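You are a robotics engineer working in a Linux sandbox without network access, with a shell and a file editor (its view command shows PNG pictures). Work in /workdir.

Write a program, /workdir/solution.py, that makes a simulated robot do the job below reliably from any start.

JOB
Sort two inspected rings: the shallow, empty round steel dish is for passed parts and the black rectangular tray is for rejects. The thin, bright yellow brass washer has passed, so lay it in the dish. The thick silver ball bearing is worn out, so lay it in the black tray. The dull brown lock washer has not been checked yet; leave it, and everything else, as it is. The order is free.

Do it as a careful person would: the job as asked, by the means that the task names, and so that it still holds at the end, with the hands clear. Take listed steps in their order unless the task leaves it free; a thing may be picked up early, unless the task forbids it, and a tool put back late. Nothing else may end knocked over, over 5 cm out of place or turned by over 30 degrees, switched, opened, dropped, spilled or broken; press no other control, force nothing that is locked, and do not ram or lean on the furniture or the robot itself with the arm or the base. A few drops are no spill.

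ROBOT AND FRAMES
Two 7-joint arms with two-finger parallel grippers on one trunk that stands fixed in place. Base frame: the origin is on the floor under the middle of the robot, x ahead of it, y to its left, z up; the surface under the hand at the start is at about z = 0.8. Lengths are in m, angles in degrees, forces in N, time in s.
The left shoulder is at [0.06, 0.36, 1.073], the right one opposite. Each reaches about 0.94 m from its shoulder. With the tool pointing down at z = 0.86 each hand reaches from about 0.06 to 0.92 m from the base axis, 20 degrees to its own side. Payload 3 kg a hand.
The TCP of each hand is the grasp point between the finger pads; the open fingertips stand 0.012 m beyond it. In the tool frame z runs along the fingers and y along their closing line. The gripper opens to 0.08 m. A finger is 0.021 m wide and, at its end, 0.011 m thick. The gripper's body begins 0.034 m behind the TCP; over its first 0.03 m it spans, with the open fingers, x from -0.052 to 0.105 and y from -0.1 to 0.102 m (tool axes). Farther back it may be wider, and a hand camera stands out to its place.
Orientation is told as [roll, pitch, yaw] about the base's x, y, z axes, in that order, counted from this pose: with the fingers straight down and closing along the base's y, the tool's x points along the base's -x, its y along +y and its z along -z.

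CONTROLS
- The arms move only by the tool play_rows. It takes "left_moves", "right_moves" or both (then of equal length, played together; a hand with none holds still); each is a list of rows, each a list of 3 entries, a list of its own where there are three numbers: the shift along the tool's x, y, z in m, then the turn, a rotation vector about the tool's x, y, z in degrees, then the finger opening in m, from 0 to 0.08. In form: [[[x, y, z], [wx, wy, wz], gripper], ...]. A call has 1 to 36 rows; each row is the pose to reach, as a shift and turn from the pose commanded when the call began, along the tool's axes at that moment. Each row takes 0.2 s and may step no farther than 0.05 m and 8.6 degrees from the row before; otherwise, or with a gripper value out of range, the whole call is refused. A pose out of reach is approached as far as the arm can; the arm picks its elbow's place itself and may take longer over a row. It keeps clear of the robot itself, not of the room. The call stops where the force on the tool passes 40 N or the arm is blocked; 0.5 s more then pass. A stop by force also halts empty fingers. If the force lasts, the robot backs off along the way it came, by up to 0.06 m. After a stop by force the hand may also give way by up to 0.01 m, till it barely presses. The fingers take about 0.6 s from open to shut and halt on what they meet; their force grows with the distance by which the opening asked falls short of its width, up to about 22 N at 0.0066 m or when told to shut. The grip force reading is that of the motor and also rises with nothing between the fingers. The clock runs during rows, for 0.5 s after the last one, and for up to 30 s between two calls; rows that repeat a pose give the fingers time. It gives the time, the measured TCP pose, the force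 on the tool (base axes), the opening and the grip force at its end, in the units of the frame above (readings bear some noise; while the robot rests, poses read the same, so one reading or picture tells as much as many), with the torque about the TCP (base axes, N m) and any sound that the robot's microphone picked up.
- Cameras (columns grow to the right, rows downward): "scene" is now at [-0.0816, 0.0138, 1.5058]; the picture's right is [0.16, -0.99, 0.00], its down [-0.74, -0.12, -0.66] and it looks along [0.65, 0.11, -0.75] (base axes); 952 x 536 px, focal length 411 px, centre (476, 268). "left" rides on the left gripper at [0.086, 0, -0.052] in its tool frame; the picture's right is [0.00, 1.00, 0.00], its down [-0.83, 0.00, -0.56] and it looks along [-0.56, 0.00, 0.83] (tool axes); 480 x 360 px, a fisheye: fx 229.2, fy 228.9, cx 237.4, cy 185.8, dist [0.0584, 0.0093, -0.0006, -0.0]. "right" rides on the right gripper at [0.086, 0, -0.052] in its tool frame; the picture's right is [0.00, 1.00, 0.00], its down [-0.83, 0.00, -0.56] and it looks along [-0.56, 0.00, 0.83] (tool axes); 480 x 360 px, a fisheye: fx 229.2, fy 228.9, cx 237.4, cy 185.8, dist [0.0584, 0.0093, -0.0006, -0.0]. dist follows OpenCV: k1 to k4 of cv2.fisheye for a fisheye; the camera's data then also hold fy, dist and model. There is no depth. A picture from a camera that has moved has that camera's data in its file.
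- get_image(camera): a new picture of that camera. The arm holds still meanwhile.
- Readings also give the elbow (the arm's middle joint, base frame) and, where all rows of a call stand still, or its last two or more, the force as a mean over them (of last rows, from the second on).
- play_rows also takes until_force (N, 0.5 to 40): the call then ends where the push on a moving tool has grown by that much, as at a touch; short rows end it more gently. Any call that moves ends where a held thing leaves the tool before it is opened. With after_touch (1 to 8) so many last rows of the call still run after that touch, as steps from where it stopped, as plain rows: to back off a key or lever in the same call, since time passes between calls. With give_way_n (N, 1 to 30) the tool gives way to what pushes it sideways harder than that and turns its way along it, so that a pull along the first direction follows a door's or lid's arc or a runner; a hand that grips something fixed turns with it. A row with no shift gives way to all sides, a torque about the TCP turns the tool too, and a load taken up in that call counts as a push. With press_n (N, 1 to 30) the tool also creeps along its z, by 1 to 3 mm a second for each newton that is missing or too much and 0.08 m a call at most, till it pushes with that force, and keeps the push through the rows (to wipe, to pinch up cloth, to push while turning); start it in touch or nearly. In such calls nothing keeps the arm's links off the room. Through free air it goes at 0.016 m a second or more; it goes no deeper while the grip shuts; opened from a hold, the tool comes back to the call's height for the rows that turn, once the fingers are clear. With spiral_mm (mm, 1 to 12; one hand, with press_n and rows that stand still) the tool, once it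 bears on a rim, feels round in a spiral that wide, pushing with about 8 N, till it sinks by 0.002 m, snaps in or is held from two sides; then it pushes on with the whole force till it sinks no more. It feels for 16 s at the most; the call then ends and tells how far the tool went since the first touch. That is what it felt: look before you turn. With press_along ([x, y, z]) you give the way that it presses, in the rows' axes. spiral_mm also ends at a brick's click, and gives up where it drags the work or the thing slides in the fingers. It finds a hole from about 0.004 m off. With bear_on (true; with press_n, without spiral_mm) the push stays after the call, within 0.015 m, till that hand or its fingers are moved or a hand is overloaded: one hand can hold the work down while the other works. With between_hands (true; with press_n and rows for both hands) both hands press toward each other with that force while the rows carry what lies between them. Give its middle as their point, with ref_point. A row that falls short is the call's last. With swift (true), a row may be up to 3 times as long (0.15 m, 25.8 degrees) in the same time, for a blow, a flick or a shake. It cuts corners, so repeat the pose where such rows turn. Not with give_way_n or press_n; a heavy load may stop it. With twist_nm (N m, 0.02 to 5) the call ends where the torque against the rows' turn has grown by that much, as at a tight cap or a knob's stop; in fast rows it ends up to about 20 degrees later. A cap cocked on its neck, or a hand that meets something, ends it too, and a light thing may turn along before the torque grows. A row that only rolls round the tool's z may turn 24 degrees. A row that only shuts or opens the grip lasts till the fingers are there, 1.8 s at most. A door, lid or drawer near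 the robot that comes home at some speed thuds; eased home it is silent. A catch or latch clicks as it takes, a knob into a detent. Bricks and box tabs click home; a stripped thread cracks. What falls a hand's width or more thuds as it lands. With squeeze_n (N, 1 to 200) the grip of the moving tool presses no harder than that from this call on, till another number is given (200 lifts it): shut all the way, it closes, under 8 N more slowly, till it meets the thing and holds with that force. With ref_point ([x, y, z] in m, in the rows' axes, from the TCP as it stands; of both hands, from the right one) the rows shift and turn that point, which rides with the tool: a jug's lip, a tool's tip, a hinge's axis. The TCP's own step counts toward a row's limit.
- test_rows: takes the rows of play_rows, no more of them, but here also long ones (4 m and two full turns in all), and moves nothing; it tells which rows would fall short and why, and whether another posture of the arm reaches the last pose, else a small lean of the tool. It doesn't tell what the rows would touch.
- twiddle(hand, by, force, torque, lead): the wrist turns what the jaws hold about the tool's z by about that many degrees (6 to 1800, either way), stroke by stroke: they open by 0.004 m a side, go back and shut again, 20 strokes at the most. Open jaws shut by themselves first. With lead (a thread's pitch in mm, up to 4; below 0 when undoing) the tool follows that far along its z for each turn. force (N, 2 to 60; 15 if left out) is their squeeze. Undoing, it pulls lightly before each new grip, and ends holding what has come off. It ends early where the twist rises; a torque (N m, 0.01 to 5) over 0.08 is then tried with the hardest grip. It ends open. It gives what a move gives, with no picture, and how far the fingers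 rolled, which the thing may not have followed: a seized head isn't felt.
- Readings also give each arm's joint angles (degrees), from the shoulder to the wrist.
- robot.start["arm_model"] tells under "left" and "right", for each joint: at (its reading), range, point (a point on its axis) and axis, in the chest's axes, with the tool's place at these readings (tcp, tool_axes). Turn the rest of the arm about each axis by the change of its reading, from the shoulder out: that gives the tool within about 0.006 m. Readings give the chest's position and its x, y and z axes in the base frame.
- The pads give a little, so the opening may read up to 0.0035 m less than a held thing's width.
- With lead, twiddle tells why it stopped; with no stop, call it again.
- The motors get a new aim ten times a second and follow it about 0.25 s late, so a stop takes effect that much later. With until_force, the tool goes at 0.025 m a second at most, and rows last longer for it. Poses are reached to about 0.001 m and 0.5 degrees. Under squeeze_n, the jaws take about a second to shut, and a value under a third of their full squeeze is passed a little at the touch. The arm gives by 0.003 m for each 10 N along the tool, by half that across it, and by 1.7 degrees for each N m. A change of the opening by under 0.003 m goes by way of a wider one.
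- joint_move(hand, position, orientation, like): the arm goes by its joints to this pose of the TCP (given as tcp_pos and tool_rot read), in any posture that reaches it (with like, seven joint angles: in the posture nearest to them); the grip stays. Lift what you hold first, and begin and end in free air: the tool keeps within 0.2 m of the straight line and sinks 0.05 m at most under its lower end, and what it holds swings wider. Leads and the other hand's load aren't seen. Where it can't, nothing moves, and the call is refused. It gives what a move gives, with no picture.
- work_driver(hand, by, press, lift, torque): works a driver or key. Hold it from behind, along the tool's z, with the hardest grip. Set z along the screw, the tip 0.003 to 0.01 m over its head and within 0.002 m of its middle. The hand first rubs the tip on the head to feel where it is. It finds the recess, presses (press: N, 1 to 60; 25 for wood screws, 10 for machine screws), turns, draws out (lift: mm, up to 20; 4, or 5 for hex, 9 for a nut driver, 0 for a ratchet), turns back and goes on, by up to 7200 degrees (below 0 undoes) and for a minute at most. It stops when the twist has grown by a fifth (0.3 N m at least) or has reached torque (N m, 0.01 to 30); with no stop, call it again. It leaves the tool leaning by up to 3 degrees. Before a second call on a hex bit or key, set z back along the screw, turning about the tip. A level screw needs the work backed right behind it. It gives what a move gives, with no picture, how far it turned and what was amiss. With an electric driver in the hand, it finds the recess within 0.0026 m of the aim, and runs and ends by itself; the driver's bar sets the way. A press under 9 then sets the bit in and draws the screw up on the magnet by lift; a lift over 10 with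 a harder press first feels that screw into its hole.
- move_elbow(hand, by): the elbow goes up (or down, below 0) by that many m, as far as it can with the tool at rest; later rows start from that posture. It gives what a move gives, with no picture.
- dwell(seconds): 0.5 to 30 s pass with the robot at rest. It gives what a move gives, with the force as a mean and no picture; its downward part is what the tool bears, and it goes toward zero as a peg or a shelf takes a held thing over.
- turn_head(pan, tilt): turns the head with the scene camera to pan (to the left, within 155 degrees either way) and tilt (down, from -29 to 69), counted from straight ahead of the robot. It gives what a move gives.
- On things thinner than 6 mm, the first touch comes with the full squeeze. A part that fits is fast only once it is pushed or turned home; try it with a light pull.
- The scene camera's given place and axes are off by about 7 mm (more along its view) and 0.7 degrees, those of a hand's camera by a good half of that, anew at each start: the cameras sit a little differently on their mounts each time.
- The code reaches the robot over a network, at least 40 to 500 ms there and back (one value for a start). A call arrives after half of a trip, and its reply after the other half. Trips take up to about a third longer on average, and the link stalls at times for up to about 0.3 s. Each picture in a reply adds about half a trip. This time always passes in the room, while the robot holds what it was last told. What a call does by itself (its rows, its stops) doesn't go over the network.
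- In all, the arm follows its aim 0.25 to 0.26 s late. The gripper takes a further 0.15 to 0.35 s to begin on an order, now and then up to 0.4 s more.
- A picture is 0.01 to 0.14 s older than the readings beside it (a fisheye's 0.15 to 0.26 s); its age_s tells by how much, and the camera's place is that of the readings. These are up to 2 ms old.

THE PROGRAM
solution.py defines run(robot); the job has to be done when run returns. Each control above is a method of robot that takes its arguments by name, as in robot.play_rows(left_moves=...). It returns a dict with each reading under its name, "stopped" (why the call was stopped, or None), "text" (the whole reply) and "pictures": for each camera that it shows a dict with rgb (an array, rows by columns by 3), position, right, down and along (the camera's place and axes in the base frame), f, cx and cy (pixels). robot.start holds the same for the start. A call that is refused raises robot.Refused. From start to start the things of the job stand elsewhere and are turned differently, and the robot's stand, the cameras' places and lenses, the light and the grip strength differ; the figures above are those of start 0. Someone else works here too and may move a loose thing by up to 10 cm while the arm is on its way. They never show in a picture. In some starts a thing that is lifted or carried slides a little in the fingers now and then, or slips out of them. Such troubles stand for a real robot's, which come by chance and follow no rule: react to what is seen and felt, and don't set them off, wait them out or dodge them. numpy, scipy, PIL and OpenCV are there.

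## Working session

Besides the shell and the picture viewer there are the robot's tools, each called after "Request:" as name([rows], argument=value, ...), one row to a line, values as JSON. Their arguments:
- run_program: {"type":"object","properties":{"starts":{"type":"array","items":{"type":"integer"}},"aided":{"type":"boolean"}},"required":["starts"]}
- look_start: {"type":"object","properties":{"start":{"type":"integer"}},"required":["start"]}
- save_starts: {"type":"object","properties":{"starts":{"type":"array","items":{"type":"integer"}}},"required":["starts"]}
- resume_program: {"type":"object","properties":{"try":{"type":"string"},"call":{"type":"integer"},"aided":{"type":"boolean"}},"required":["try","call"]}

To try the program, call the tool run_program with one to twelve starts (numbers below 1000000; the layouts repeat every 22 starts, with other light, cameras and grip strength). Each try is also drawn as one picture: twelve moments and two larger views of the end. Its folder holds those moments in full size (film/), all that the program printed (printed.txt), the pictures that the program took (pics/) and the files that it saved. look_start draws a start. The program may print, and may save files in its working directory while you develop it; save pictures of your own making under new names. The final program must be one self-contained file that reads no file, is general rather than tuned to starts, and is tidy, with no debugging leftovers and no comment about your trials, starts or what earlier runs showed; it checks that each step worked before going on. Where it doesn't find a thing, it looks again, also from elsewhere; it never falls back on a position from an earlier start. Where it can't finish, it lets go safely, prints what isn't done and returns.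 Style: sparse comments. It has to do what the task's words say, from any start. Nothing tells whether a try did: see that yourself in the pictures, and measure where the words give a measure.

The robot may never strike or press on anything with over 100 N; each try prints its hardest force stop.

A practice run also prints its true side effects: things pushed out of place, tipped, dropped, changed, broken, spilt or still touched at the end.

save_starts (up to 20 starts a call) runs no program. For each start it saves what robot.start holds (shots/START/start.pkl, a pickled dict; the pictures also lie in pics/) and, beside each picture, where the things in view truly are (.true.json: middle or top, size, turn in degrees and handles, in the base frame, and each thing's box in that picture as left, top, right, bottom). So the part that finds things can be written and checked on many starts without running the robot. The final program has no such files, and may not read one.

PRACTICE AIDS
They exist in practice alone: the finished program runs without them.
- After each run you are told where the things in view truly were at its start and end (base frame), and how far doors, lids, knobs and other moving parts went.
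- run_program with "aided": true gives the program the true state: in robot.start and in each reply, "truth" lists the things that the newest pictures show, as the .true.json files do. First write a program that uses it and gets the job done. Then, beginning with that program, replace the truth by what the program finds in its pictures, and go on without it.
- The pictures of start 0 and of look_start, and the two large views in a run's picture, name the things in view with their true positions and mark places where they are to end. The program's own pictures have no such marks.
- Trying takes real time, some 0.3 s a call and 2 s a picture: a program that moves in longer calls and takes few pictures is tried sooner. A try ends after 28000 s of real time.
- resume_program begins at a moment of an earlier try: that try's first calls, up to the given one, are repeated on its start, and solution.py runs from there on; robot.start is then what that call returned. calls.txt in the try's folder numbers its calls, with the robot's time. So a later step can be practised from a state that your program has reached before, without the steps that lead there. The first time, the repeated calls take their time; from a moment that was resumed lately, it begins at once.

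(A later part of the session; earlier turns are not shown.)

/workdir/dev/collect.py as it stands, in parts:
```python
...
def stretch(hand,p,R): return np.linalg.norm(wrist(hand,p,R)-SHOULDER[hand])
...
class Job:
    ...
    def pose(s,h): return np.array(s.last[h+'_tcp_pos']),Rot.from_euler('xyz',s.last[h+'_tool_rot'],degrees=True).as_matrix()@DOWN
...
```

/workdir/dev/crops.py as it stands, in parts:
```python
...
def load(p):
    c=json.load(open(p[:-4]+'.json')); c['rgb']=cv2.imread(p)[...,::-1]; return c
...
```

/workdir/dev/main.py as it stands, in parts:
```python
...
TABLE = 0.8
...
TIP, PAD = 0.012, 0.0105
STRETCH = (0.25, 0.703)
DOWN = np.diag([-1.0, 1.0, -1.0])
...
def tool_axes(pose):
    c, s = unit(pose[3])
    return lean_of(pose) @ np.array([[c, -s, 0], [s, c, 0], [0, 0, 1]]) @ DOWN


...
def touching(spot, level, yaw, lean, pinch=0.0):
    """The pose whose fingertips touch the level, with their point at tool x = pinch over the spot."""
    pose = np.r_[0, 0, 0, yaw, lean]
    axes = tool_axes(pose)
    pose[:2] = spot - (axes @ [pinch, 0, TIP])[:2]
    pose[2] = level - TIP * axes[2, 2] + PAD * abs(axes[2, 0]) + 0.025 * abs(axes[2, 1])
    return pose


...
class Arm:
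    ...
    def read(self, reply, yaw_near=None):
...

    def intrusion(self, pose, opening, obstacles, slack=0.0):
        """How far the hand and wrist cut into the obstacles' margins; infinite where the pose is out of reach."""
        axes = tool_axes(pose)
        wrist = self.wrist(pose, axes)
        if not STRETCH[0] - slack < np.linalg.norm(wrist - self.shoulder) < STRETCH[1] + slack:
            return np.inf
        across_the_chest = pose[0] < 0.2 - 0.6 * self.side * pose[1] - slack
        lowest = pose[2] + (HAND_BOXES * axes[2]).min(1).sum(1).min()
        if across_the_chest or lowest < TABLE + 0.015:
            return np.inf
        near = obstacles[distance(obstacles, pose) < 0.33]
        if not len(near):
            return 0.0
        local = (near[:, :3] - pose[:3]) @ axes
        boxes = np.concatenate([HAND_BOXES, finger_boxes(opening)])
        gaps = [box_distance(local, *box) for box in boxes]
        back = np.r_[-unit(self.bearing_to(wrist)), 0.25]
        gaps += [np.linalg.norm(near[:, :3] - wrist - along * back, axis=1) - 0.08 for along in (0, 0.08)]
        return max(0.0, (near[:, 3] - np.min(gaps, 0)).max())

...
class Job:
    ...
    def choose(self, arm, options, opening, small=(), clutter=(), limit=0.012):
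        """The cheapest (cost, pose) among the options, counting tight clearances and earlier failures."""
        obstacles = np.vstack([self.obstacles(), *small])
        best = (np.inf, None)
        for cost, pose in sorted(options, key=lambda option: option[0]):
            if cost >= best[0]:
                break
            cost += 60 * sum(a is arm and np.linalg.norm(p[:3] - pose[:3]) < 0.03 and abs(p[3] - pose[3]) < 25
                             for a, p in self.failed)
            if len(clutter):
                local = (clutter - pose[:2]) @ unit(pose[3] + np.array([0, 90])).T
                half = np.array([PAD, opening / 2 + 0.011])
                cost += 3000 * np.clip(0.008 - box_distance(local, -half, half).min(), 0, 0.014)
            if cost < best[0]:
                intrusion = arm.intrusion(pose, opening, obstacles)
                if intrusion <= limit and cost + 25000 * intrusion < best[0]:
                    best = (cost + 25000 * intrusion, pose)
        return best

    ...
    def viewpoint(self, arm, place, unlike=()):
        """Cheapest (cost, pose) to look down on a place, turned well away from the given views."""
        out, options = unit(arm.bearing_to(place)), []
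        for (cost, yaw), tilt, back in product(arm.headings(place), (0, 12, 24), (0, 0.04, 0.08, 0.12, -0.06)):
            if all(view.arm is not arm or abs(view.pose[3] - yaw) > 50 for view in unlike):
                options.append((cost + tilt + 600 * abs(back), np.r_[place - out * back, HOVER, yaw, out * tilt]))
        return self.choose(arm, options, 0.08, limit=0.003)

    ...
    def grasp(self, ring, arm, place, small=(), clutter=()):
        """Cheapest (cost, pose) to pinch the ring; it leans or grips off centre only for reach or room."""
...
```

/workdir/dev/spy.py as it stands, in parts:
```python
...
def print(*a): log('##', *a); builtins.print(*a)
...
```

Request:
run_program(starts=[0], aided=true)

```text
start 0: the program ran to its end; ended at 47 s after 164 calls; force stops 0; side effects: none; picture: runs/026_start0/film.png
truly, at the start (base frame, m): brass washer middle [0.251, -0.158, 0.801], turned 70.0 degrees; soak dish top [0.537, -0.14, 0.804], turned 168.0 degrees; worn ball bearing middle [0.728, 0.052, 0.804], turned -20.0 degrees; drain tray top [0.59, 0.267, 0.804], turned -90.0 degrees; clean steel dish middle [0.537, -0.14, 0.818], turned 168.0 degrees; cardboard scrap middle [0.568, -0.335, 0.802]; drain tray middle [0.59, 0.267, 0.825], turned -90.0 degrees; long flange bolt middle [0.559, 0.206, 0.808], turned -9.0 degrees; front sprocket middle [0.635, 0.224, 0.807], turned -88.0 degrees; long flange bolt middle [0.643, 0.278, 0.808], turned 41.0 degrees; long flange bolt middle [0.541, 0.336, 0.808], turned -66.0 degrees; long flange bolt middle [0.478, 0.216, 0.808], turned 6.0 degrees; left carton flap middle [0.808, -0.337, 1.017], turned to -0.0 degrees (shut 0.0, open 190.0); rusty nut middle [0.719, 0.218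, 0.81], turned -88.0 degrees; right carton flap middle [0.769, -0.487, 1.017], turned to -0.0 degrees (shut 0.0, open 190.0); parts carton middle [0.789, -0.412, 0.907], turned 166.0 degrees
truly, at the end (base frame, m): brass washer middle [0.251, -0.158, 0.801], turned 70.0 degrees; soak dish top [0.537, -0.14, 0.804], turned 168.0 degrees; worn ball bearing middle [0.728, 0.052, 0.804], turned -20.0 degrees; drain tray top [0.59, 0.267, 0.804], turned -90.0 degrees; long flange bolt middle [0.478, 0.216, 0.808], turned 6.0 degrees; long flange bolt middle [0.559, 0.206, 0.808], turned -9.0 degrees; drain tray middle [0.59, 0.267, 0.825], turned -90.0 degrees; lock washer middle [0.6, 0.05, 0.801], turned -90.0 degrees; front sprocket middle [0.635, 0.224, 0.807], turned -88.0 degrees; long flange bolt middle [0.541, 0.336, 0.808], turned -66.0 degrees; long flange bolt middle [0.643, 0.278, 0.808], turned 41.0 degrees; rusty nut middle [0.719, 0.218, 0.81], turned -88.0 degrees; worn ball bearing inner race middle [0.728, 0.052, 0.804], turned to 0.0 degrees (shut 0.0, open 360.0); clean steel dish middle [0.537, -0.14, 0.818], turned 168.0 degrees; foil seal middle [0.672, 0.459, 0.801]
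truly, parts that move: left carton flap turns from 0 (shut) to 190 (open) degrees: -0 at the start, -0 to -0 on the way, -0 at the end; right carton flap turns from 0 (shut) to 190 (open) degrees: -0 at the start, -0 to -0 on the way, -0 at the end; worn ball bearing inner race turns from 0 (shut) to 360 (open) degrees: 0 at the start, 0 to 0 on the way, 0 at the end
```

```bash
cd /workdir && cp dev/main_v2.py solution.py && python - <<'EOF'
import pickle,collections
o=pickle.load(open('runs/026_start0/reach.pkl','rb'))
for x,y,turn,tilt,st,t in o:
    print(x,y,tilt,round(st,3),t.replace('\n',' ')[:150]) if x==0.25 else None
EOF
```

```text
0.25 0.45 0 0.133 left hand would fall short: row 3, 4, 5, 6 (row 3: joint 2, 4 at its end (1 is at the shoulder); short by 0.099 m and 10.0 degrees; another posture of
0.25 0.45 -10 0.166 left hand would fall short: row 4, 5, 6 (row 4: joint 2, 4 at its end (1 is at the shoulder); short by 0.022 m and 0.0 degrees; another posture of the
0.25 0.45 -20 0.205 every row is in reach
0.25 0.45 -30 0.245 every row is in reach
0.25 0.36 0 0.115 left hand would fall short: row 3, 4, 5, 6 (row 3: the arm would meet the robot's body; short by 0.079 m and 3.0 degrees; another posture of the arm r
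0.25 0.36 -10 0.146 left hand would fall short: row 3, 4, 5, 6 (row 3: joint 2, 4 at its end (1 is at the shoulder); short by 0.026 m and 1.0 degrees; another posture of 
0.25 0.36 -20 0.185 every row is in reach
0.25 0.36 -30 0.225 every row is in reach
0.25 0.28 0 0.13 left hand would fall short: row 3, 4, 5, 6 (row 3: joint 4 at its end (1 is at the shoulder); short by 0.046 m and 2.0 degrees; another posture of the
0.25 0.28 -10 0.162 left hand would fall short: row 4, 5, 6 (row 4: joint 2, 4 at its end (1 is at the shoulder); short by 0.036 m and 0.0 degrees; another posture of the
0.25 0.28 -20 0.201 every row is in reach
0.25 0.28 -30 0.241 every row is in reach
0.25 0.22 0 0.157 left hand would fall short: row 3, 4, 5, 6 (row 3: joint 4 at its end (1 is at the shoulder); short by 0.018 m and 2.0 degrees; another posture of the
0.25 0.22 -10 0.191 every row is in reach
0.25 0.22 -20 0.23 every row is in reach
0.25 0.22 -30 0.271 every row is in reach
0.25 0.16 0 0.195 every row is in reach
0.25 0.16 -10 0.23 every row is in reach
0.25 0.16 -20 0.27 every row is in reach
0.25 0.16 -30 0.31 every row is in reach
0.25 0.1 0 0.24 every row is in reach
0.25 0.1 -10 0.276 every row is in reach
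0.25 0.1 -20 0.316 every row is in reach
0.25 0.1 -30 0.356 every row is in reach
0.25 0.0 0 0.323 every row is in reach
0.25 0.0 15 0.277 every row is in reach
0.25 -0.1 0 0.413 every row is in reach
0.25 -0.1 15 0.365 every row is in reach
0.25 -0.16 0 0.469 every row is in reach
0.25 -0.16 15 0.419 every row is in reach
0.25 -0.2 0 0.506 every row is in reach
0.25 -0.2 15 0.457 every row is in reach
0.25 -0.24 0 0.544 every row is in reach
0.25 -0.24 15 0.494 every row is in reach
0.25 -0.28 0 0.582 every row is in reach
0.25 -0.28 15 0.532 every row is in reach
0.25 -0.32 0 0.62 left hand would fall short: row 3, 6 (row 3: the arm would meet the other arm; short by 0.022 m and 3.0 degrees; no clear posture reaches the last pos
0.25 -0.32 15 0.57 left hand would fall short: row 6 (row 6: the arm would meet the robot's body; short by 0.007 m and 0.0 degrees; no clear posture reaches the last pos
0.25 -0.36 0 0.659 left hand would fall short: row 3, 4, 5, 6 (row 3: the arm would meet the other arm; short by 0.057 m and 6.0 degrees; no clear posture reaches the la
0.25 -0.36 15 0.608 left hand would fall short: row 3, 6 (row 3: the arm would meet the other arm; short by 0.022 m and 3.0 degrees; no clear posture reaches the last pos
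```

```bash
cd /workdir && python - <<'EOF'
import pickle,collections,re
o=pickle.load(open('runs/026_start0/reach.pkl','rb'))
T=collections.defaultdict(str)
for x,y,turn,tilt,st,t in o:
    ok='every row' in t
    m=re.search(r'row ([\d, ]+) \(row \d: ([^;(]*)',t)
    T[x,y]+='  %3d:%.3f %-22s'%(tilt,st,'ok' if ok else (m.group(1).replace(', ','')+' '+m.group(2).replace('the arm would meet the ','').replace(' at its end','')[:14]) if m else t[:20])
for k in T: print(k,T[k])
EOF
```

```text
(0.22, 0.45)     0:0.110 23456 joint 2, 4        -10:0.140 3456 joint 2, 4         -20:0.178 ok                      -30:0.219 ok                    
(0.22, 0.36)     0:0.090 3456 joint 2, 4         -10:0.118 3456 joint 4            -20:0.155 3456 joint 2, 4         -30:0.195 ok                    
(0.22, 0.28)     0:0.105 3456 joint 2, 4         -10:0.136 3456 joint 2, 4         -20:0.174 ok                      -30:0.214 ok                    
(0.22, 0.22)     0:0.136 3456 joint 2, 4         -10:0.168 456 joint 2, 4          -20:0.207 ok                      -30:0.248 ok                    
(0.22, 0.16)     0:0.176 5 joint 2, 4            -10:0.211 ok                      -20:0.250 ok                      -30:0.291 ok                    
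(0.22, 0.1)     0:0.224 ok                      -10:0.259 ok                      -20:0.299 ok                      -30:0.340 ok                    
(0.22, 0.0)     0:0.310 ok                       15:0.264 ok                    
(0.22, -0.1)     0:0.402 ok                       15:0.354 ok                    
(0.22, -0.16)     0:0.459 ok                       15:0.410 ok                    
(0.22, -0.2)     0:0.497 ok                       15:0.448 ok                    
(0.22, -0.24)     0:0.536 ok                       15:0.486 ok                    
(0.22, -0.28)     0:0.574 36 other arm             15:0.524 36 other arm          
(0.22, -0.32)     0:0.613 3456 other arm           15:0.562 3456 other arm        
(0.22, -0.36)     0:0.652 3456 other arm           15:0.601 3456 other arm        
(0.25, 0.45)     0:0.133 3456 joint 2, 4         -10:0.166 456 joint 2, 4          -20:0.205 ok                      -30:0.245 ok                    
(0.25, 0.36)     0:0.115 3456 robot's body       -10:0.146 3456 joint 2, 4         -20:0.185 ok                      -30:0.225 ok                    
(0.25, 0.28)     0:0.130 3456 joint 4            -10:0.162 456 joint 2, 4          -20:0.201 ok                      -30:0.241 ok                    
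(0.25, 0.22)     0:0.157 3456 joint 4            -10:0.191 ok                      -20:0.230 ok                      -30:0.271 ok                    
(0.25, 0.16)     0:0.195 ok                      -10:0.230 ok                      -20:0.270 ok                      -30:0.310 ok                    
(0.25, 0.1)     0:0.240 ok                      -10:0.276 ok                      -20:0.316 ok                      -30:0.356 ok                    
(0.25, 0.0)     0:0.323 ok                       15:0.277 ok                    
(0.25, -0.1)     0:0.413 ok                       15:0.365 ok                    
(0.25, -0.16)     0:0.469 ok                       15:0.419 ok                    
(0.25, -0.2)     0:0.506 ok                       15:0.457 ok                    
(0.25, -0.24)     0:0.544 ok                       15:0.494 ok                    
(0.25, -0.28)     0:0.582 ok                       15:0.532 ok                    
(0.25, -0.32)     0:0.620 36 other arm             15:0.570 6 robot's body        
(0.25, -0.36)     0:0.659 3456 other arm           15:0.608 36 other arm          
(0.28, 0.45)     0:0.159 3456 joint 2, 4         -10:0.193 ok                      -20:0.232 ok                      -30:0.273 ok                    
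(0.28, 0.36)     0:0.142 3456 joint 2, 4         -10:0.176 ok                      -20:0.214 ok                      -30:0.255 ok                    
(0.28, 0.28)     0:0.155 3456 joint 4            -10:0.189 ok                      -20:0.228 ok                      -30:0.269 ok                    
(0.28, 0.22)     0:0.181 ok                      -10:0.215 ok                      -20:0.255 ok                      -30:0.295 ok                    
(0.28, 0.16)     0:0.216 ok                      -10:0.251 ok                      -20:0.291 ok                      -30:0.332 ok                    
(0.28, 0.1)     0:0.258 ok                      -10:0.294 ok                      -20:0.334 ok                      -30:0.375 ok                    
(0.28, 0.0)     0:0.338 ok                       15:0.291 ok                    
(0.28, -0.1)     0:0.425 ok                       15:0.377 ok                    
(0.28, -0.16)     0:0.479 ok                       15:0.430 ok                    
(0.28, -0.2)     0:0.516 ok                       15:0.467 ok                    
(0.28, -0.24)     0:0.554 ok                       15:0.504 ok                    
(0.28, -0.28)     0:0.591 ok                       15:0.541 ok                    
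(0.28, -0.32)     0:0.629 4 other arm              15:0.578 ok                    
(0.28, -0.36)     0:0.667 3456 other arm           15:0.616 ok                    
(0.32, 0.45)     0:0.195 ok                      -10:0.230 ok                      -20:0.269 ok                      -30:0.310 ok                    
(0.32, 0.36)     0:0.180 ok                      -10:0.215 ok                      -20:0.254 ok                      -30:0.295 ok                    
(0.32, 0.28)     0:0.192 ok                      -10:0.227 ok                      -20:0.266 ok                      -30:0.307 ok                    
(0.32, 0.22)     0:0.214 ok                      -10:0.249 ok                      -20:0.289 ok                      -30:0.330 ok                    
(0.32, 0.16)     0:0.246 ok                      -10:0.282 ok                      -20:0.321 ok                      -30:0.362 ok                    
(0.32, 0.1)     0:0.285 ok                      -10:0.321 ok                      -20:0.361 ok                      -30:0.402 ok                    
(0.32, 0.0)     0:0.360 ok                       15:0.313 ok                    
(0.32, -0.1)     0:0.443 ok                       15:0.395 ok                    
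(0.32, -0.16)     0:0.496 ok                       15:0.447 ok                    
(0.32, -0.2)     0:0.532 ok                       15:0.482 ok                    
(0.32, -0.24)     0:0.568 ok                       15:0.518 ok                    
(0.32, -0.28)     0:0.605 ok                       15:0.555 ok                    
(0.32, -0.32)     0:0.642 ok                       15:0.592 ok                    
(0.32, -0.36)     0:0.679 ok                       15:0.629 ok                    
```

```bash
cd /workdir && cat dev/stress.py; cat dev/mkstress.py
```

```text
# ======================= dev only: first put the rings in awkward places
CASES = %s
def _drop(job, ring, spot_fn):
    for _ in range(8):
        try:
            s = job.locate(ring)
            if job.arm_for(ring, s.place) is not job.active: continue
            job.take(ring, s, [])
            arm = job.active
            spot, lvl = spot_fn(job)
            pose = job.release(ring, arm, [(0, spot)], lvl, arm.pose[3])[1]
            if pose is None:
                for dz in (0.012, 0.025, 0.04, 0.05):
                    pose = job.release(ring, arm, [(0, spot)], lvl + dz, arm.pose[3])[1]
                    if pose is not None: break
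                if pose is None:
                    log('@@ cannot reach', spot); job.put_back(arm); return
                job.travel(arm, at_height(pose, CARRY)); job.lower(arm, pose[2], 0.003, 4); job.let_go(arm)
            else:
                job.lay(arm, pose)
            log('@@ placed', ring.name, spot); job.look(arm)
            return
        except Setback as e:
            log('@@ setback', e)
def _t(name):
    t = SPY.known[name]; return np.array(t.get('centre', t.get('top'))[:2])
def _spots(job):
    dish, tray = job.vessels[WASHER], job.vessels[BEARING]
    ax = tray.axes * np.where(tray.axes.sum(1) < 0, -1, 1)[:, None]
    return dict(
        in_tray=lambda j: (tray.middle + np.array([-0.05, -0.01]) @ ax, FLOOR),
        in_tray_wall=lambda j: (tray.middle + np.array([-0.06, -0.095]) @ ax, FLOOR),
        in_dish=lambda j: (dish.middle + [-0.012, 0.01], FLOOR),
        in_dish_wall=lambda j: (dish.middle + [-0.038, 0.038], FLOOR),
        by_tray=lambda j: (tray.middle + np.array([-0.1, -0.143]) @ ax, TABLE),
        by_tray2=lambda j: (tray.middle + np.array([-0.12, -0.155]) @ ax, TABLE),
        by_dish=lambda j: (dish.middle + [-0.086, 0.0], TABLE),
        by_dish2=lambda j: (dish.middle + [-0.07, -0.07], TABLE),
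        by_lock=lambda j: (_t('lock washer') + [-0.017, -0.017], TABLE),
        by_lock2=lambda j: (_t('lock washer') + [-0.03, 0.0], TABLE),
        by_washer=lambda j: (_t('brass washer') + [-0.02, -0.02], TABLE),
        scrap=lambda j: (_t('cardboard scrap'), TABLE + 0.004),
        far_right=lambda j: (np.array([0.45, -0.42]), TABLE),
        far_left=lambda j: (np.array([0.36, 0.33]), TABLE),
    )
_work = Job.work
def work(self, left):
    pre = Job(self.robot); pre.survey()
    key = min(CASES, key=lambda k: np.linalg.norm(np.array(k) - np.r_[pre.vessels[WASHER].middle, pre.vessels[BEARING].middle]))
    for ring, name in zip((WASHER, BEARING), CASES[key]):
        if name: _drop(pre, ring, _spots(pre)[name])
    pre.use(None)
    log('@@ ---------------- real job', CASES[key]); builtins.print('case', CASES[key])
    for a, b in zip(self.arms, pre.arms): a.pose, a.width = b.pose, b.width
    _work(self, left)
Job.work = work
import json,glob,sys
cases=eval(sys.argv[1])
def key(s):
    T={}
    for f in glob.glob(f'/workdir/shots/{s}/**/*.true.json',recursive=True):
        j=json.load(open(f))
        for t in (j if isinstance(j,list) else j.get('things',[])): T[t['name']]=t.get('centre',t.get('top'))
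    return tuple(T['soak dish'][:2]+T['drain tray'][:2])
C={key(l):v for l,v in cases.items()}
open('/workdir/solution.py','w').write(open('/workdir/dev/main.py').read()+open('/workdir/dev/spy.py').read()+open('/workdir/dev/stress.py').read().replace('%s',repr(C),1))
```

```bash
cd /workdir && python - <<'EOF'
p='dev/main.py'; s=open(p).read()
def rep(a,b):
    global s
    assert s.count(a)==1,(s.count(a),a)
    s=s.replace(a,b)
rep("across_the_chest = pose[0] < 0.2 - 0.6 * self.side * pose[1] - slack","across_the_chest = pose[0] < 0.06 - 0.7 * self.side * pose[1] - slack")
rep("STRETCH = (0.25, 0.703)","STRETCH = (0.2, 0.703)")
open(p,'w').write(s)
p='dev/stress.py'; s=open(p).read()
rep("        far_right=","""        near_a=lambda j: (np.array([0.255, -0.255]), TABLE),
        near_b=lambda j: (np.array([0.30, -0.33]), TABLE),
        near_c=lambda j: (np.array([0.26, 0.2]), TABLE),
        near_d=lambda j: (np.array([0.25, -0.06]), TABLE),
        near_e=lambda j: (np.array([0.33, -0.24]), TABLE),
        near_f=lambda j: (np.array([0.31, 0.3]), TABLE),
        far_right=""")
open(p,'w').write(s)
EOF
python - <<'EOF'
import sys,pickle,numpy as np
sys.path.insert(0,'/workdir/dev'); import main as M
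s=pickle.load(open('/workdir/shots/0/start.pkl','rb'))
class R: start=s
job=M.Job(R)
for ring in (M.WASHER,M.BEARING):
    print(ring.name)
    for x in (0.24,0.26,0.28,0.3,0.33,0.36):
        row=''
        for y in np.arange(0.5,-0.01,-0.04):
            c=[job.grasp(ring,a,np.array([x,y]))[0] for a in job.arms]; v=[job.viewpoint(a,np.array([x,y]))[0] for a in job.arms]
            row+=' %4s/%-4s'%tuple('-' if np.isinf(k) else int(k) for k in c)+('!' if np.isinf(v[int(np.argmin(c))]) else ' ')
        print(x,row)
EOF
python dev/mkstress.py "{0:('near_a','near_c')}"; grep -n "^CASES" solution.py
```

```text
brass washer
0.24     -/-        -/-   !    -/-   !    -/-   !    -/-   !    -/-   !    -/9        -/0       80/0        0/0        0/0        0/0        0/0    
0.26   120/-        -/-        -/-   !    -/-   !    -/-   !    -/-   !    -/0      120/0       40/0        0/0        0/0        0/0        0/0    
0.28    80/-      120/-        -/-        -/-        -/-        -/0      120/0       80/0        0/0        0/0        0/0        0/0        0/0    
0.3    10/-       80/-      120/-      120/-      120/0      120/0       80/0       36/0        0/0        0/0        0/0        0/0        0/0    
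0.33     0/-        0/-       36/-       40/0       40/0       36/0        0/0        0/0        0/0        0/0        0/0        0/0        0/0    
0.36     0/-        0/-        0/-        0/40       0/0        0/0        0/0        0/0        0/0        0/0        0/0        0/0        0/0    
ball bearing
0.24    48/-       72/-   !    -/-   !    -/-   !    -/-   !    -/-   !   72/9       48/0       24/0        0/0        0/0        0/0        0/0    
0.26    48/-       49/-       72/-   !   72/-   !   72/-   !   72/-   !   72/0       48/0       24/0        0/0        0/0        0/0        0/0    
0.28    24/-       48/-       48/-       72/-       72/-       48/0       48/0       24/0        0/0        0/0        0/0        0/0        0/0    
0.3    10/-       24/-       48/-       48/-       48/0       48/0       24/0       24/0        0/0        0/0        0/0        0/0        0/0    
0.33     0/-        0/-       24/-       24/0       24/0       24/0        0/0        0/0        0/0        0/0        0/0        0/0        0/0    
0.36     0/-        0/-        0/48       0/24       0/0        0/0        0/0        0/0        0/0        0/0        0/0        0/0        0/0    
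1248:CASES = {(0.537, -0.14, 0.59, 0.267): ('near_a', 'near_c')}
```

Request:
run_program(starts=[330,352], aided=true)

```text
start 330: the program ran to its end; ended at 499 s after 199 calls; force stops 0; side effects: none; picture: runs/027_start330/film.png
truly, at the start (base frame, m): brass washer middle [0.251, -0.158, 0.801], turned 70.0 degrees; soak dish top [0.537, -0.14, 0.804], turned 168.0 degrees; worn ball bearing middle [0.728, 0.052, 0.804], turned -20.0 degrees; drain tray top [0.59, 0.267, 0.804], turned -90.0 degrees; drain tray middle [0.59, 0.267, 0.825], turned -90.0 degrees; long flange bolt middle [0.559, 0.206, 0.808], turned -9.0 degrees; front sprocket middle [0.635, 0.224, 0.807], turned -88.0 degrees; long flange bolt middle [0.478, 0.216, 0.808], turned 6.0 degrees; long flange bolt middle [0.643, 0.278, 0.808], turned 41.0 degrees; clean steel dish middle [0.537, -0.14, 0.818], turned 168.0 degrees; long flange bolt middle [0.541, 0.336, 0.808], turned -66.0 degrees; rusty nut middle [0.719, 0.218, 0.81], turned -88.0 degrees; lock washer middle [0.6, 0.05, 0.801], turned -90.0 degrees; cardboard scrap middle [0.568, -0.335, 0.802]; worn ball bearing inner race middle [0.728, 0.052, 0.804], turned to 0.0 degrees (shut 0.0, open 360.0); left carton flap middle [0.808, -0.337, 1.017], turned to -0.0 degrees (shut 0.0, open 190.0)
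truly, at the end (base frame, m): brass washer middle [0.538, -0.139, 0.805], turned 174.0 degrees; soak dish top [0.538, -0.14, 0.804], turned 168.0 degrees; worn ball bearing middle [0.551, 0.248, 0.808], turned -56.0 degrees; drain tray top [0.59, 0.267, 0.804], turned -90.0 degrees; shop rag middle [0.358, 0.608, 0.801]; bronze bush middle [0.39, 0.85, 0.837], slid to 0.0 (shut 0.0, open 0.012); sprocket hub middle [0.39, 0.85, 0.82], turned -90.0 degrees
truly, parts that move: worn ball bearing inner race turns from 0 (shut) to 360 (open) degrees: 0 at the start, 0 to 0 on the way, 0 at the end; left carton flap turns from 0 (shut) to 190 (open) degrees: -0 at the start, -0 to -0 on the way, -0 at the end; bronze bush slides from 0 (shut) to 12 (open) mm: 0 at the start, 0 to 0 on the way, 0 at the end; right carton flap turns from 0 (shut) to 190 (open) degrees: -0 at the start, -0 to -0 on the way, -0 at the end
case ('near_a', 'near_c')
Trying again: the brass washer slipped out of the fingers.
Trying again: the brass washer slipped out of the fingers.
Done: the brass washer lies in the steel dish and the ball bearing in the black tray.

start 352: the program ran to its end; ended at 349 s after 134 calls; force stops 0; side effects: none; picture: runs/027_start352/film.png
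truly, at the start (base frame, m): brass washer middle [0.251, -0.158, 0.801], turned 70.0 degrees; soak dish top [0.537, -0.14, 0.804], turned 168.0 degrees; worn ball bearing middle [0.728, 0.052, 0.804], turned -20.0 degrees; drain tray top [0.59, 0.267, 0.804], turned -90.0 degrees; drain tray middle [0.59, 0.267, 0.825], turned -90.0 degrees; left carton flap middle [0.808, -0.337, 1.017], turned to -0.0 degrees (shut 0.0, open 190.0); long flange bolt middle [0.559, 0.206, 0.808], turned -9.0 degrees; long flange bolt middle [0.541, 0.336, 0.808], turned -66.0 degrees; long flange bolt middle [0.643, 0.278, 0.808], turned 41.0 degrees; front sprocket middle [0.635, 0.224, 0.807], turned -88.0 degrees; long flange bolt middle [0.478, 0.216, 0.808], turned 6.0 degrees; right carton flap middle [0.77, -0.486, 1.017], turned to -0.0 degrees (shut 0.0, open 190.0); rusty nut middle [0.719, 0.218, 0.81], turned -88.0 degrees; cardboard scrap middle [0.568, -0.335, 0.802]; clean steel dish middle [0.537, -0.14, 0.818], turned 168.0 degrees; parts carton middle [0.789, -0.412, 0.907], turned 166.0 degrees
truly, at the end (base frame, m): brass washer middle [0.534, -0.141, 0.805], turned 45.0 degrees; soak dish top [0.537, -0.14, 0.804], turned 168.0 degrees; worn ball bearing middle [0.546, 0.267, 0.808], turned -37.0 degrees; drain tray top [0.59, 0.268, 0.804], turned -90.0 degrees; shop rag middle [0.358, 0.608, 0.801]; bronze bush middle [0.39, 0.85, 0.837], slid to 0.0 (shut 0.0, open 0.012); sprocket hub middle [0.39, 0.85, 0.82], turned -90.0 degrees
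truly, parts that move: left carton flap turns from 0 (shut) to 190 (open) degrees: -0 at the start, -0 to -0 on the way, -0 at the end; right carton flap turns from 0 (shut) to 190 (open) degrees: -0 at the start, -0 to -0 on the way, -0 at the end; worn ball bearing inner race turns from 0 (shut) to 360 (open) degrees: 0 at the start, 0 to 0 on the way, 0 at the end; bronze bush slides from 0 (shut) to 12 (open) mm: 0 at the start, 0 to 0 on the way, 0 at the end
case ('near_a', 'near_c')
Done: the brass washer lies in the steel dish and the ball bearing in the black tray.
```

```bash
cd /workdir && for s in 330 352; do echo == $s; grep -E "@@|##|ELBOW| uf .*stopped|TRUE|grasp" runs/027_start$s/out.txt | grep -v -E "inner" | cut -c1-150 | awk '!/TRUE/ || /0\.80[0-9]\] tilt/' | uniq | head -60; done
```

```text
== 330
   > grasp ('left', 0, array([  0.2454,  -0.16  ,   0.812 , -85.3933,   0.    ,  -0.    ])) 0.0s
   > grasp ('right', 40, array([ 0.2437, -0.1633,  0.8129, 62.1755, -2.3338, -4.4219])) 0.1s
   > grasp ('left', 0, array([  0.2504,  -0.153 ,   0.812 , -84.654 ,   0.    ,  -0.    ])) 0.0s
   > grasp ('right', 0, array([ 0.2504, -0.153 ,  0.812 , 62.3978,  0.    ,  0.    ])) 0.0s
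   > grasp ('left', 42, array([  0.2515,  -0.1571,   0.812 , -84.695 ,   0.    ,  -0.    ])) 0.1s
  22 t57.9 left 36 uf [0.2512, -0.1574, 0.8121] [-0.1, 0.4, -84.7] w 0.0352 [-0.4, 0.4, 0.0] stopped in row 33 (left hand): the force on the tool chan
      TRUE brass washer [0.251, -0.158, 0.801] -> [0.251, -0.161, 0.801] tilt 0
  27 t70.1 left 23 uf [0.2545, -0.2545, 0.8727] [-0.1, -0.3, -87.4] w 0.0 [-0.4, 0.1, 0.0] stopped in row 8 (left hand): the held thing left the tool;
      TRUE brass washer [0.255, -0.258, 0.881] -> [0.266, -0.263, 0.801] tilt 0
@@ setback the brass washer slipped out of the fingers
   > grasp ('left', 0, array([  0.2545,  -0.2545,   0.812 , -87.4508,   0.    ,  -0.    ])) 0.0s
   > grasp ('right', None) 0.1s
   > grasp ('left', 0, array([  0.2665,  -0.2615,   0.812 , -86.6343,   0.    ,  -0.    ])) 0.0s
   > grasp ('right', None) 0.1s
   > grasp ('left', 22, array([  0.267 ,  -0.2618,   0.812 , -26.6019,   0.    ,  -0.    ])) 0.1s
@@ setback the brass washer is no longer seen under the hand
   > grasp ('left', 0, array([  0.267 ,  -0.2618,   0.812 , -86.6019,   0.    ,  -0.    ])) 0.0s
   > grasp ('right', None) 0.0s
   > grasp ('left', 0, array([  0.267 ,  -0.2622,   0.812 , -86.6129,   0.    ,  -0.    ])) 0.0s
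   > grasp ('right', None) 0.1s
  39 ELBOW {'hand': 'left', 'by': 0.3} [44.2, 32.0, 31.0, 101.6, -20.1, 51.8, -2.4]
   > grasp ('left', 20, array([  0.2665,  -0.2623,   0.812 , -26.6609,   0.    ,  -0.    ])) 0.0s
@@ setback the brass washer is no longer seen under the hand
   > grasp ('left', 0, array([  0.2665,  -0.2623,   0.812 , -86.6609,   0.    ,  -0.    ])) 0.0s
   > grasp ('right', None) 0.0s
   > grasp ('left', 0, array([  0.2665,  -0.2623,   0.812 , -86.6609,   0.    ,  -0.    ])) 0.0s
   > grasp ('right', None) 0.0s
  48 ELBOW {'hand': 'left', 'by': 0.3} [42.9, 32.4, 32.5, 101.9, -21.5, 51.9, -1.9]
   > grasp ('left', 31, array([   0.2668,   -0.2626,    0.812 , -101.6389,   -0.    ,   -0.    ])) 0.0s
  57 t132.3 left 36 uf [0.267, -0.2632, 0.8119] [-0.1, -0.2, -101.8] w 0.0351 [0.2, -0.4, 0.6] stopped in row 35 (left hand): the force on the tool ch
  61 ELBOW {'hand': 'left', 'by': 0.3} [46.1, 34.7, 28.6, 101.9, -20.8, 48.6, -17.5]
  64 t155.3 left 36 uf [0.2549, -0.255, 0.8119] [0.1, 0.1, -87.5] w 0.0171 [0.1, 0.3, 0.4] stopped in row 35 (left hand): the force on the tool change
      TRUE brass washer [0.255, -0.255, 0.813] -> [0.255, -0.255, 0.801] tilt 0
@@ placed brass washer [ 0.255 -0.255]
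   > grasp ('left', 13, array([ 0.7266,  0.0524,  0.812 , 65.2244,  0.    ,  0.    ])) 0.1s
   > grasp ('right', 4, array([ 0.7266,  0.0524,  0.812 , 76.7453,  0.    ,  0.    ])) 0.0s
   > grasp ('left', 13, array([ 0.729 ,  0.052 ,  0.812 , 65.2744,  0.    ,  0.    ])) 0.1s
   > grasp ('right', 4, array([ 0.729 ,  0.052 ,  0.812 , 76.6284,  0.    ,  0.    ])) 0.0s
   > grasp ('left', 51, array([  0.7278,   0.0527,   0.812 , -39.7135,   0.    ,  -0.    ])) 0.1s
  79 t194.1 left 36 uf [0.7277, 0.0532, 0.8134] [0.3, 0.1, -39.7] w 0.0475 [-1.3, -0.2, 1.2] stopped in row 33 (left hand): the force on the tool chan
@@ cannot reach [0.26 0.2 ]
  85 t213.1 left 36 uf [0.7273, 0.0521, 0.8163] [0.0, -0.2, -39.7] w 0.0302 [-0.1, 0.0, 0.0] stopped in row 24 (left hand): the force on the tool chan
      TRUE worn ball bearing [0.728, 0.051, 0.812] -> [0.728, 0.051, 0.805] tilt 0
@@ ---------------- real job ('near_a', 'near_c')
   > grasp ('left', 0, array([  0.2494,  -0.2574,   0.812 , -87.9598,   0.    ,  -0.    ])) 0.0s
   > grasp ('right', None) 0.0s
   > grasp ('left', 0, array([  0.2548,  -0.2498,   0.812 , -87.2983,   0.    ,  -0.    ])) 0.0s
   > grasp ('right', None) 0.0s
   > grasp ('left', 32, array([ 0.2551, -0.254 ,  0.812 ,  2.6104,  0.    ,  0.    ])) 0.0s
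  111 t278.1 left 36 uf [0.2554, -0.2534, 0.8121] [-0.2, 0.4, 2.6] w 0.0348 [0.4, 0.6, 0.3] stopped in row 32 (left hand): the force on the tool chang
## Trying again: the brass washer slipped out of the fingers.
   > grasp ('left', 0, array([  0.2553,  -0.2528,   0.812 , -87.3371,   0.    ,  -0.    ])) 0.0s
   > grasp ('right', None) 0.0s
   > grasp ('left', 0, array([  0.2553,  -0.2508,   0.812 , -87.2829,   0.    ,  -0.    ])) 0.0s
   > grasp ('right', None) 0.0s
  118 ELBOW {'hand': 'left', 'by': 0.3} [43.8, 30.3, 31.7, 104.7, -19.9, 50.8, -2.2]
   > grasp ('left', 23, array([   0.2556,   -0.2514,    0.812 , -177.2741,   -0.    ,   -0.    ])) 0.1s
  127 t318.2 left 36 uf [0.2564, -0.2521, 0.8123] [-0.3, -0.2, -177.6] w 0.0355 [0.6, -1.1, 1.1] stopped in row 32 (left hand): the force on the tool 
  131 ELBOW {'hand': 'left', 'by': 0.3} [45.1, 32.9, 29.9, 105.2, -21.6, 47.8, -91.7]
      TRUE brass washer [0.256, -0.252, 0.878] -> [0.339, -0.221, 0.801] tilt 0
== 352
   > grasp ('left', 0, array([  0.2564,  -0.151 ,   0.812 , -83.9662,   0.    ,  -0.    ])) 0.0s
   > grasp ('right', 0, array([ 0.2564, -0.151 ,  0.812 , 61.7656,  0.    ,  0.    ])) 0.0s
   > grasp ('left', 0, array([  0.2524,  -0.161 ,   0.812 , -84.7216,   0.    ,  -0.    ])) 0.0s
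   > grasp ('right', 36, array([ 0.2553, -0.1558,  0.812 , 60.9512,  0.    ,  0.    ])) 0.0s
   > grasp ('left', 0, array([  0.2524,  -0.161 ,   0.812 , -84.7216,   0.    ,  -0.    ])) 0.0s
   > grasp ('right', 36, array([ 0.2553, -0.1558,  0.812 , 60.9512,  0.    ,  0.    ])) 0.0s
  14 ELBOW {'hand': 'right', 'by': 0.3} [76.4, -37.8, -39.2, 173.5, -34.7, 43.0, 8.8]
   > grasp ('left', 0, array([  0.2548,  -0.161 ,   0.812 , -84.4898,   0.    ,  -0.    ])) 0.0s
   > grasp ('right', 9, array([ 0.2563, -0.1584,  0.812 , 60.5964,  0.    ,  0.    ])) 0.0s
   > grasp ('left', 42, array([  0.2523,  -0.1576,   0.812 , -84.613 ,   0.    ,  -0.    ])) 0.1s
  28 t73.0 left 36 uf [0.2517, -0.1573, 0.8122] [0.4, -0.1, -85.0] w 0.0346 [0.4, 0.5, -0.3] stopped in row 33 (left hand): the force on the tool chan
  34 t95.4 left 36 uf [0.2548, -0.2559, 0.812] [-0.1, 0.2, -87.3] w 0.0173 [-0.6, 0.5, 0.0] stopped in row 34 (left hand): the force on the tool chang
      TRUE brass washer [0.255, -0.256, 0.813] -> [0.255, -0.256, 0.802] tilt 0
@@ placed brass washer [ 0.255 -0.255]
   > grasp ('left', 13, array([ 0.7294,  0.0536,  0.812 , 65.4086,  0.    ,  0.    ])) 0.1s
   > grasp ('right', 2, array([ 0.7294,  0.0536,  0.812 , 61.7067,  0.    ,  0.    ])) 0.0s
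   > grasp ('left', 13, array([ 0.7294,  0.0522,  0.812 , 65.3096,  0.    ,  0.    ])) 0.1s
   > grasp ('right', 2, array([ 0.7294,  0.0522,  0.812 , 61.6199,  0.    ,  0.    ])) 0.0s
   > grasp ('left', 51, array([  0.7286,   0.052 ,   0.812 , -39.7297,   0.    ,  -0.    ])) 0.1s
  49 t133.8 left 36 uf [0.7292, 0.0518, 0.8136] [0.2, 0.0, -39.5] w 0.0479 [-0.6, 0.4, -0.2] stopped in row 32 (left hand): the force on the tool chan
@@ cannot reach [0.26 0.2 ]
  55 t154.4 left 36 uf [0.7279, 0.0528, 0.8143] [0.0, -0.2, -40.0] w 0.0303 [0.4, 0.7, 1.2] stopped in row 30 (left hand): the force on the tool chang
      TRUE worn ball bearing [0.728, 0.053, 0.814] -> [0.727, 0.054, 0.804] tilt 0
@@ ---------------- real job ('near_a', 'near_c')
  61 ELBOW {'hand': 'left', 'by': 0.3} [-24.9, -41.1, -17.5, 151.4, -12.4, 68.9, -3.5]
  62 ELBOW {'hand': 'right', 'by': 0.3} [-23.3, -40.9, -19.2, 151.3, -13.1, 68.4, -3.1]
   > grasp ('left', 0, array([  0.261 ,  -0.2476,   0.812 , -86.6868,   0.    ,  -0.    ])) 0.0s
   > grasp ('right', None) 0.0s
   > grasp ('left', 0, array([  0.2586,  -0.2592,   0.812 , -87.2087,   0.    ,  -0.    ])) 0.0s
   > grasp ('right', None) 0.0s
   > grasp ('left', 37, array([  0.2563,  -0.2555,   0.812 , -12.3004,   0.    ,  -0.    ])) 0.0s
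  83 t224.1 left 36 uf [0.2553, -0.2557, 0.8122] [0.1, -0.4, -12.5] w 0.035 [0.2, -0.2, -0.1] stopped in row 33 (left hand): the force on the tool cha
  91 t249.5 left 36 uf [0.5338, -0.1404, 0.816] [-0.2, -0.1, -61.6] w 0.0174 [-0.1, 0.3, -0.3] stopped in row 33 (left hand): the force on the tool ch
      TRUE brass washer [0.535, -0.141, 0.818] -> [0.534, -0.141, 0.805] tilt 1
   > grasp ('left', 13, array([ 0.729 ,  0.054 ,  0.812 , 65.4239,  0.    ,  0.    ])) 0.1s
   > grasp ('right', 2, array([ 0.729 ,  0.054 ,  0.812 , 61.7468,  0.    ,  0.    ])) 0.0s
   > grasp ('left', 13, array([ 0.7286,  0.0534,  0.812 , 65.3685,  0.    ,  0.    ])) 0.1s
   > grasp ('right', 2, array([ 0.7286,  0.0534,  0.812 , 61.725 ,  0.    ,  0.    ])) 0.0s
   > grasp ('left', 51, array([  0.7296,   0.0525,   0.8133, -39.6282,  -6.1616,   5.1024])) 0.1s
  107 t290.5 left 36 uf [0.7287, 0.0524, 0.8135] [-0.1, 7.9, -39.8] w 0.0479 [0.2, 0.5, 0.2] stopped in row 33 (left hand): the force on the tool chan
  115 t315.4 left 36 uf [0.5458, 0.267, 0.8196] [0.1, 0.0, -55.6] w 0.0304 [0.4, -0.6, 0.3] stopped in row 26 (left hand): the force on the tool chang
      TRUE worn ball bearing [0.546, 0.267, 0.811] -> [0.546, 0.267, 0.808] tilt 0
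## Done: the brass washer lies in the steel dish and the ball bearing in the black tray.
```

```bash
cd /workdir && grep -v -E "^   > (grasp|release)" runs/027_start330/out.txt | grep -B7 "no longer seen" | cut -c1-170; cat > /tmp/t.py <<'EOF'
import sys, pickle, cv2, numpy as np
L=pickle.load(open('runs/027_start330/log.pkl','rb'))
ims=[]
for i,e in enumerate(L):
    if e['tag']=='take' or e['cam']!='scene' and e['read'][e['cam']+'_tcp_pos'][2]<0.86:
        im=cv2.imdecode(np.frombuffer(e['pic']['png'],np.uint8),1)[...,::-1].copy(); cv2.putText(im,str(i),(10,30),0,1,(0,0,255),2); ims.append(im)
cv2.imwrite('/tmp/a.png',np.vstack([np.hstack(ims[:2]),np.hstack(ims[2:4])]))
EOF
python /tmp/t.py
```

```text
   > calibrate (2, 'CALERR', array([1. , 1.2]), array([1. , 3.7, 2.9])) 0.0s
   > neighbours ([], 478) 0.5s
  33 t80.9 left 6  [0.2668, -0.2622, 0.8889] [0.2, 0.0, -26.6] w 0.0348 [0.4, -0.6, 0.7] 
  34 t83.9 left 12 uf [0.2661, -0.2625, 0.8423] [0.2, 0.0, -26.6] w 0.0348 [-0.3, -0.3, 0.7] 
  35 pic left 10
   > sight ('brass washer', None, None) 0.0s
   > sight ('brass washer', None, None) 0.2s
@@ setback the brass washer is no longer seen under the hand
--
   > calibrate (2, 'CALERR', array([0.5, 0.7]), array([0.4, 3.8, 2.9])) 0.0s
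   > neighbours ([], 481) 0.3s
  42 t97.8 left 6  [0.2662, -0.2624, 0.8901] [0.2, -0.1, -26.7] w 0.0354 [0.3, 0.4, -0.1] 
  43 t101.0 left 13 uf [0.2651, -0.263, 0.8426] [0.3, -0.1, -26.7] w 0.0354 [0.0, 0.1, -1.0] 
  44 pic left 13
   > sight ('brass washer', None, None) 0.0s
   > sight ('brass washer', None, None) 0.1s
@@ setback the brass washer is no longer seen under the hand
```

View /tmp/a.png

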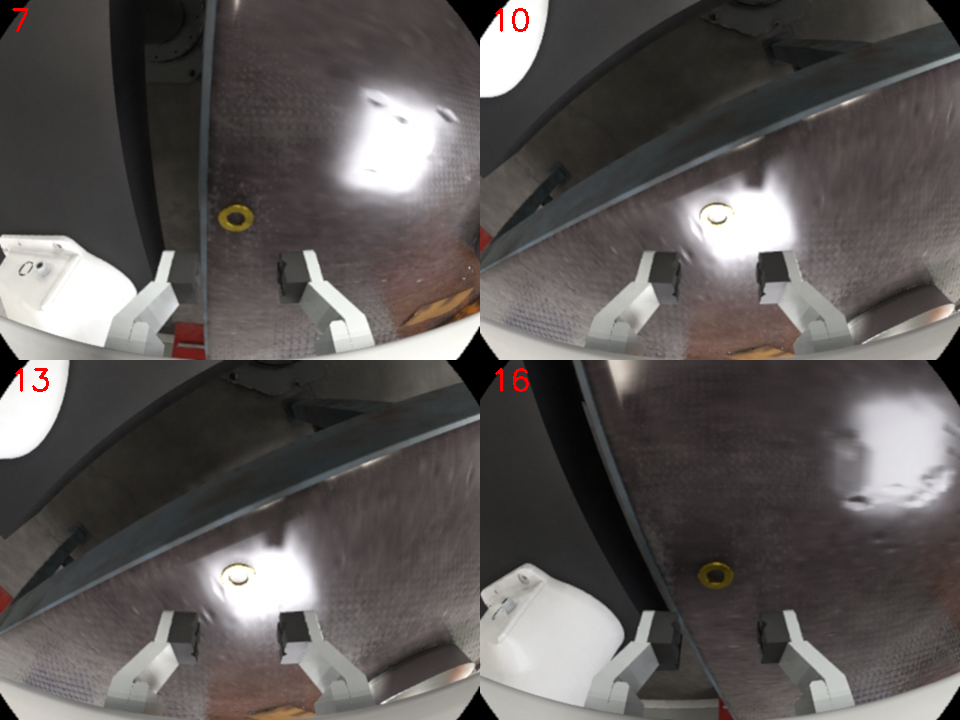

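```bash
cd /workdir && python - <<'EOF'
p='dev/main.py'; s=open(p).read()
def rep(a,b):
    global s
    assert s.count(a)==1,(s.count(a),a)
    s=s.replace(a,b)
rep("STRETCH = (0.2, 0.703)","STRETCH, CRAMPED = (0.2, 0.703), 0.26")
rep('''    def intrusion(self, pose''','''    def stretch(self, pose):
        return np.linalg.norm(self.wrist(pose, tool_axes(pose)) - self.shoulder)

    def intrusion(self, pose''')
rep('''        axes = tool_axes(pose)
        wrist = self.wrist(pose, axes)
        if not STRETCH[0] - slack < np.linalg.norm(wrist - self.shoulder) < STRETCH[1] + slack:
''','''        axes = tool_axes(pose)
        wrist = self.wrist(pose, axes)
        if not STRETCH[0] - slack < np.linalg.norm(wrist - self.shoulder) < STRETCH[1] + slack:
''')
rep('''            if len(clutter):
                local''','''            cost += 1500 * max(CRAMPED - arm.stretch(pose), 0)
            if len(clutter):
                local''')
rep("counting tight clearances and earlier failures.","counting tight clearances, a cramped arm and failures.")
open(p,'w').write(s)
EOF
awk 'length>120' dev/main.py
cat > /tmp/t.py <<'EOF'
import sys,pickle,numpy as np,time
sys.path.insert(0,'/workdir/dev'); import main as M
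s=pickle.load(open('/workdir/shots/0/start.pkl','rb'))
class R: start=s
job=M.Job(R); t=time.time()
for ring in (M.WASHER,M.BEARING):
    print(ring.name)
    for x in (0.24,0.26,0.28,0.3,0.33,0.36):
        row=''
        for y in np.arange(0.5,-0.01,-0.04):
            c=[job.grasp(ring,a,np.array([x,y]))[0] for a in job.arms]; v=[job.viewpoint(a,np.array([x,y]))[0] for a in job.arms]
            row+=' %4s/%-4s'%tuple('-' if np.isinf(k) else int(k) for k in c)+('!' if np.isinf(v[int(np.argmin(c))]) else ' ')
        print(x,row)
print(time.time()-t)
EOF
python /tmp/t.py; grep -n "def choose" -A22 dev/main.py; cp dev/main.py solution.py; cp dev/main.py dev/main_v5.py; md5sum solution.py
```

```text
brass washer
0.24     -/-        -/-   !    -/-   !    -/-   !    -/-   !    -/-   !    -/9        -/0      167/0       85/0       38/0        0/0        0/0    
0.26   194/-        -/-        -/-   !    -/-   !    -/-   !    -/-   !    -/0      194/0      129/0       66/0       21/0        0/0        0/0    
0.28   158/-      198/-        -/-        -/-        -/-        -/0      198/0      158/0       85/0       46/0        2/0        0/0        0/0    
0.3   100/-      159/-      189/-      199/-      199/0      189/0      159/0      116/0       62/0       24/0        0/0        0/0        0/0    
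0.33    56/-       79/-      118/-      126/0      126/0      118/0       79/0       56/0       26/0        0/0        0/0        0/0        0/0    
0.36    16/-       38/-       53/-       61/40      61/0       53/0       38/0       16/0        0/0        0/0        0/0        0/0        0/0    
ball bearing
0.24   112/-      145/-   !    -/-   !    -/-   !    -/-   !    -/-   !  145/9      112/0       73/0       49/0       24/0        0/0        0/0    
0.26    88/-      118/-      140/-   !  152/-   !  152/-   !  141/-   !  119/0       88/0       72/0       48/0       21/0        0/0        0/0    
0.28    72/-       92/-      112/-      123/-      123/-      112/0       92/0       72/0       49/0       28/0        2/0        0/0        0/0    
0.3    59/-       72/-       83/-       93/-       93/0       83/0       72/0       59/0       45/0       24/0        0/0        0/0        0/0    
0.33    39/-       48/-       61/-       69/0       70/0       61/0       48/0       39/0       24/0        0/0        0/0        0/0        0/0    
0.36    16/-       24/-       36/48      44/24      44/0       36/0       24/0       16/0        0/0        0/0        0/0        0/0        0/0    
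15.499619483947754
762:    def choose(self, arm, options, opening, small=(), clutter=(), limit=0.012):
763-        """The cheapest (cost, pose) among the options, counting tight clearances, a cramped arm and failures."""
764-        obstacles = np.vstack([self.obstacles(), *small])
765-        best = (np.inf, None)
766-        for cost, pose in sorted(options, key=lambda option: option[0]):
767-            if cost >= best[0]:
768-                break
769-            cost += 60 * sum(a is arm and np.linalg.norm(p[:3] - pose[:3]) < 0.03 and abs(p[3] - pose[3]) < 25
770-                             for a, p in self.failed)
771-            cost += 1500 * max(CRAMPED - arm.stretch(pose), 0)
772-            if len(clutter):
773-                local = (clutter - pose[:2]) @ unit(pose[3] + np.array([0, 90])).T
774-                half = np.array([PAD, opening / 2 + 0.011])
775-                cost += 3000 * np.clip(0.008 - box_distance(local, -half, half).min(), 0, 0.014)
776-            if cost < best[0]:
777-                intrusion = arm.intrusion(pose, opening, obstacles)
778-                if intrusion <= limit and cost + 25000 * intrusion < best[0]:
779-                    best = (cost + 25000 * intrusion, pose)
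780-        return best
781-
782-    # ---- looking
783-
784-    def look(self, arm):
701f5a7136e78940b52c1fd7fd40123e  solution.py
```

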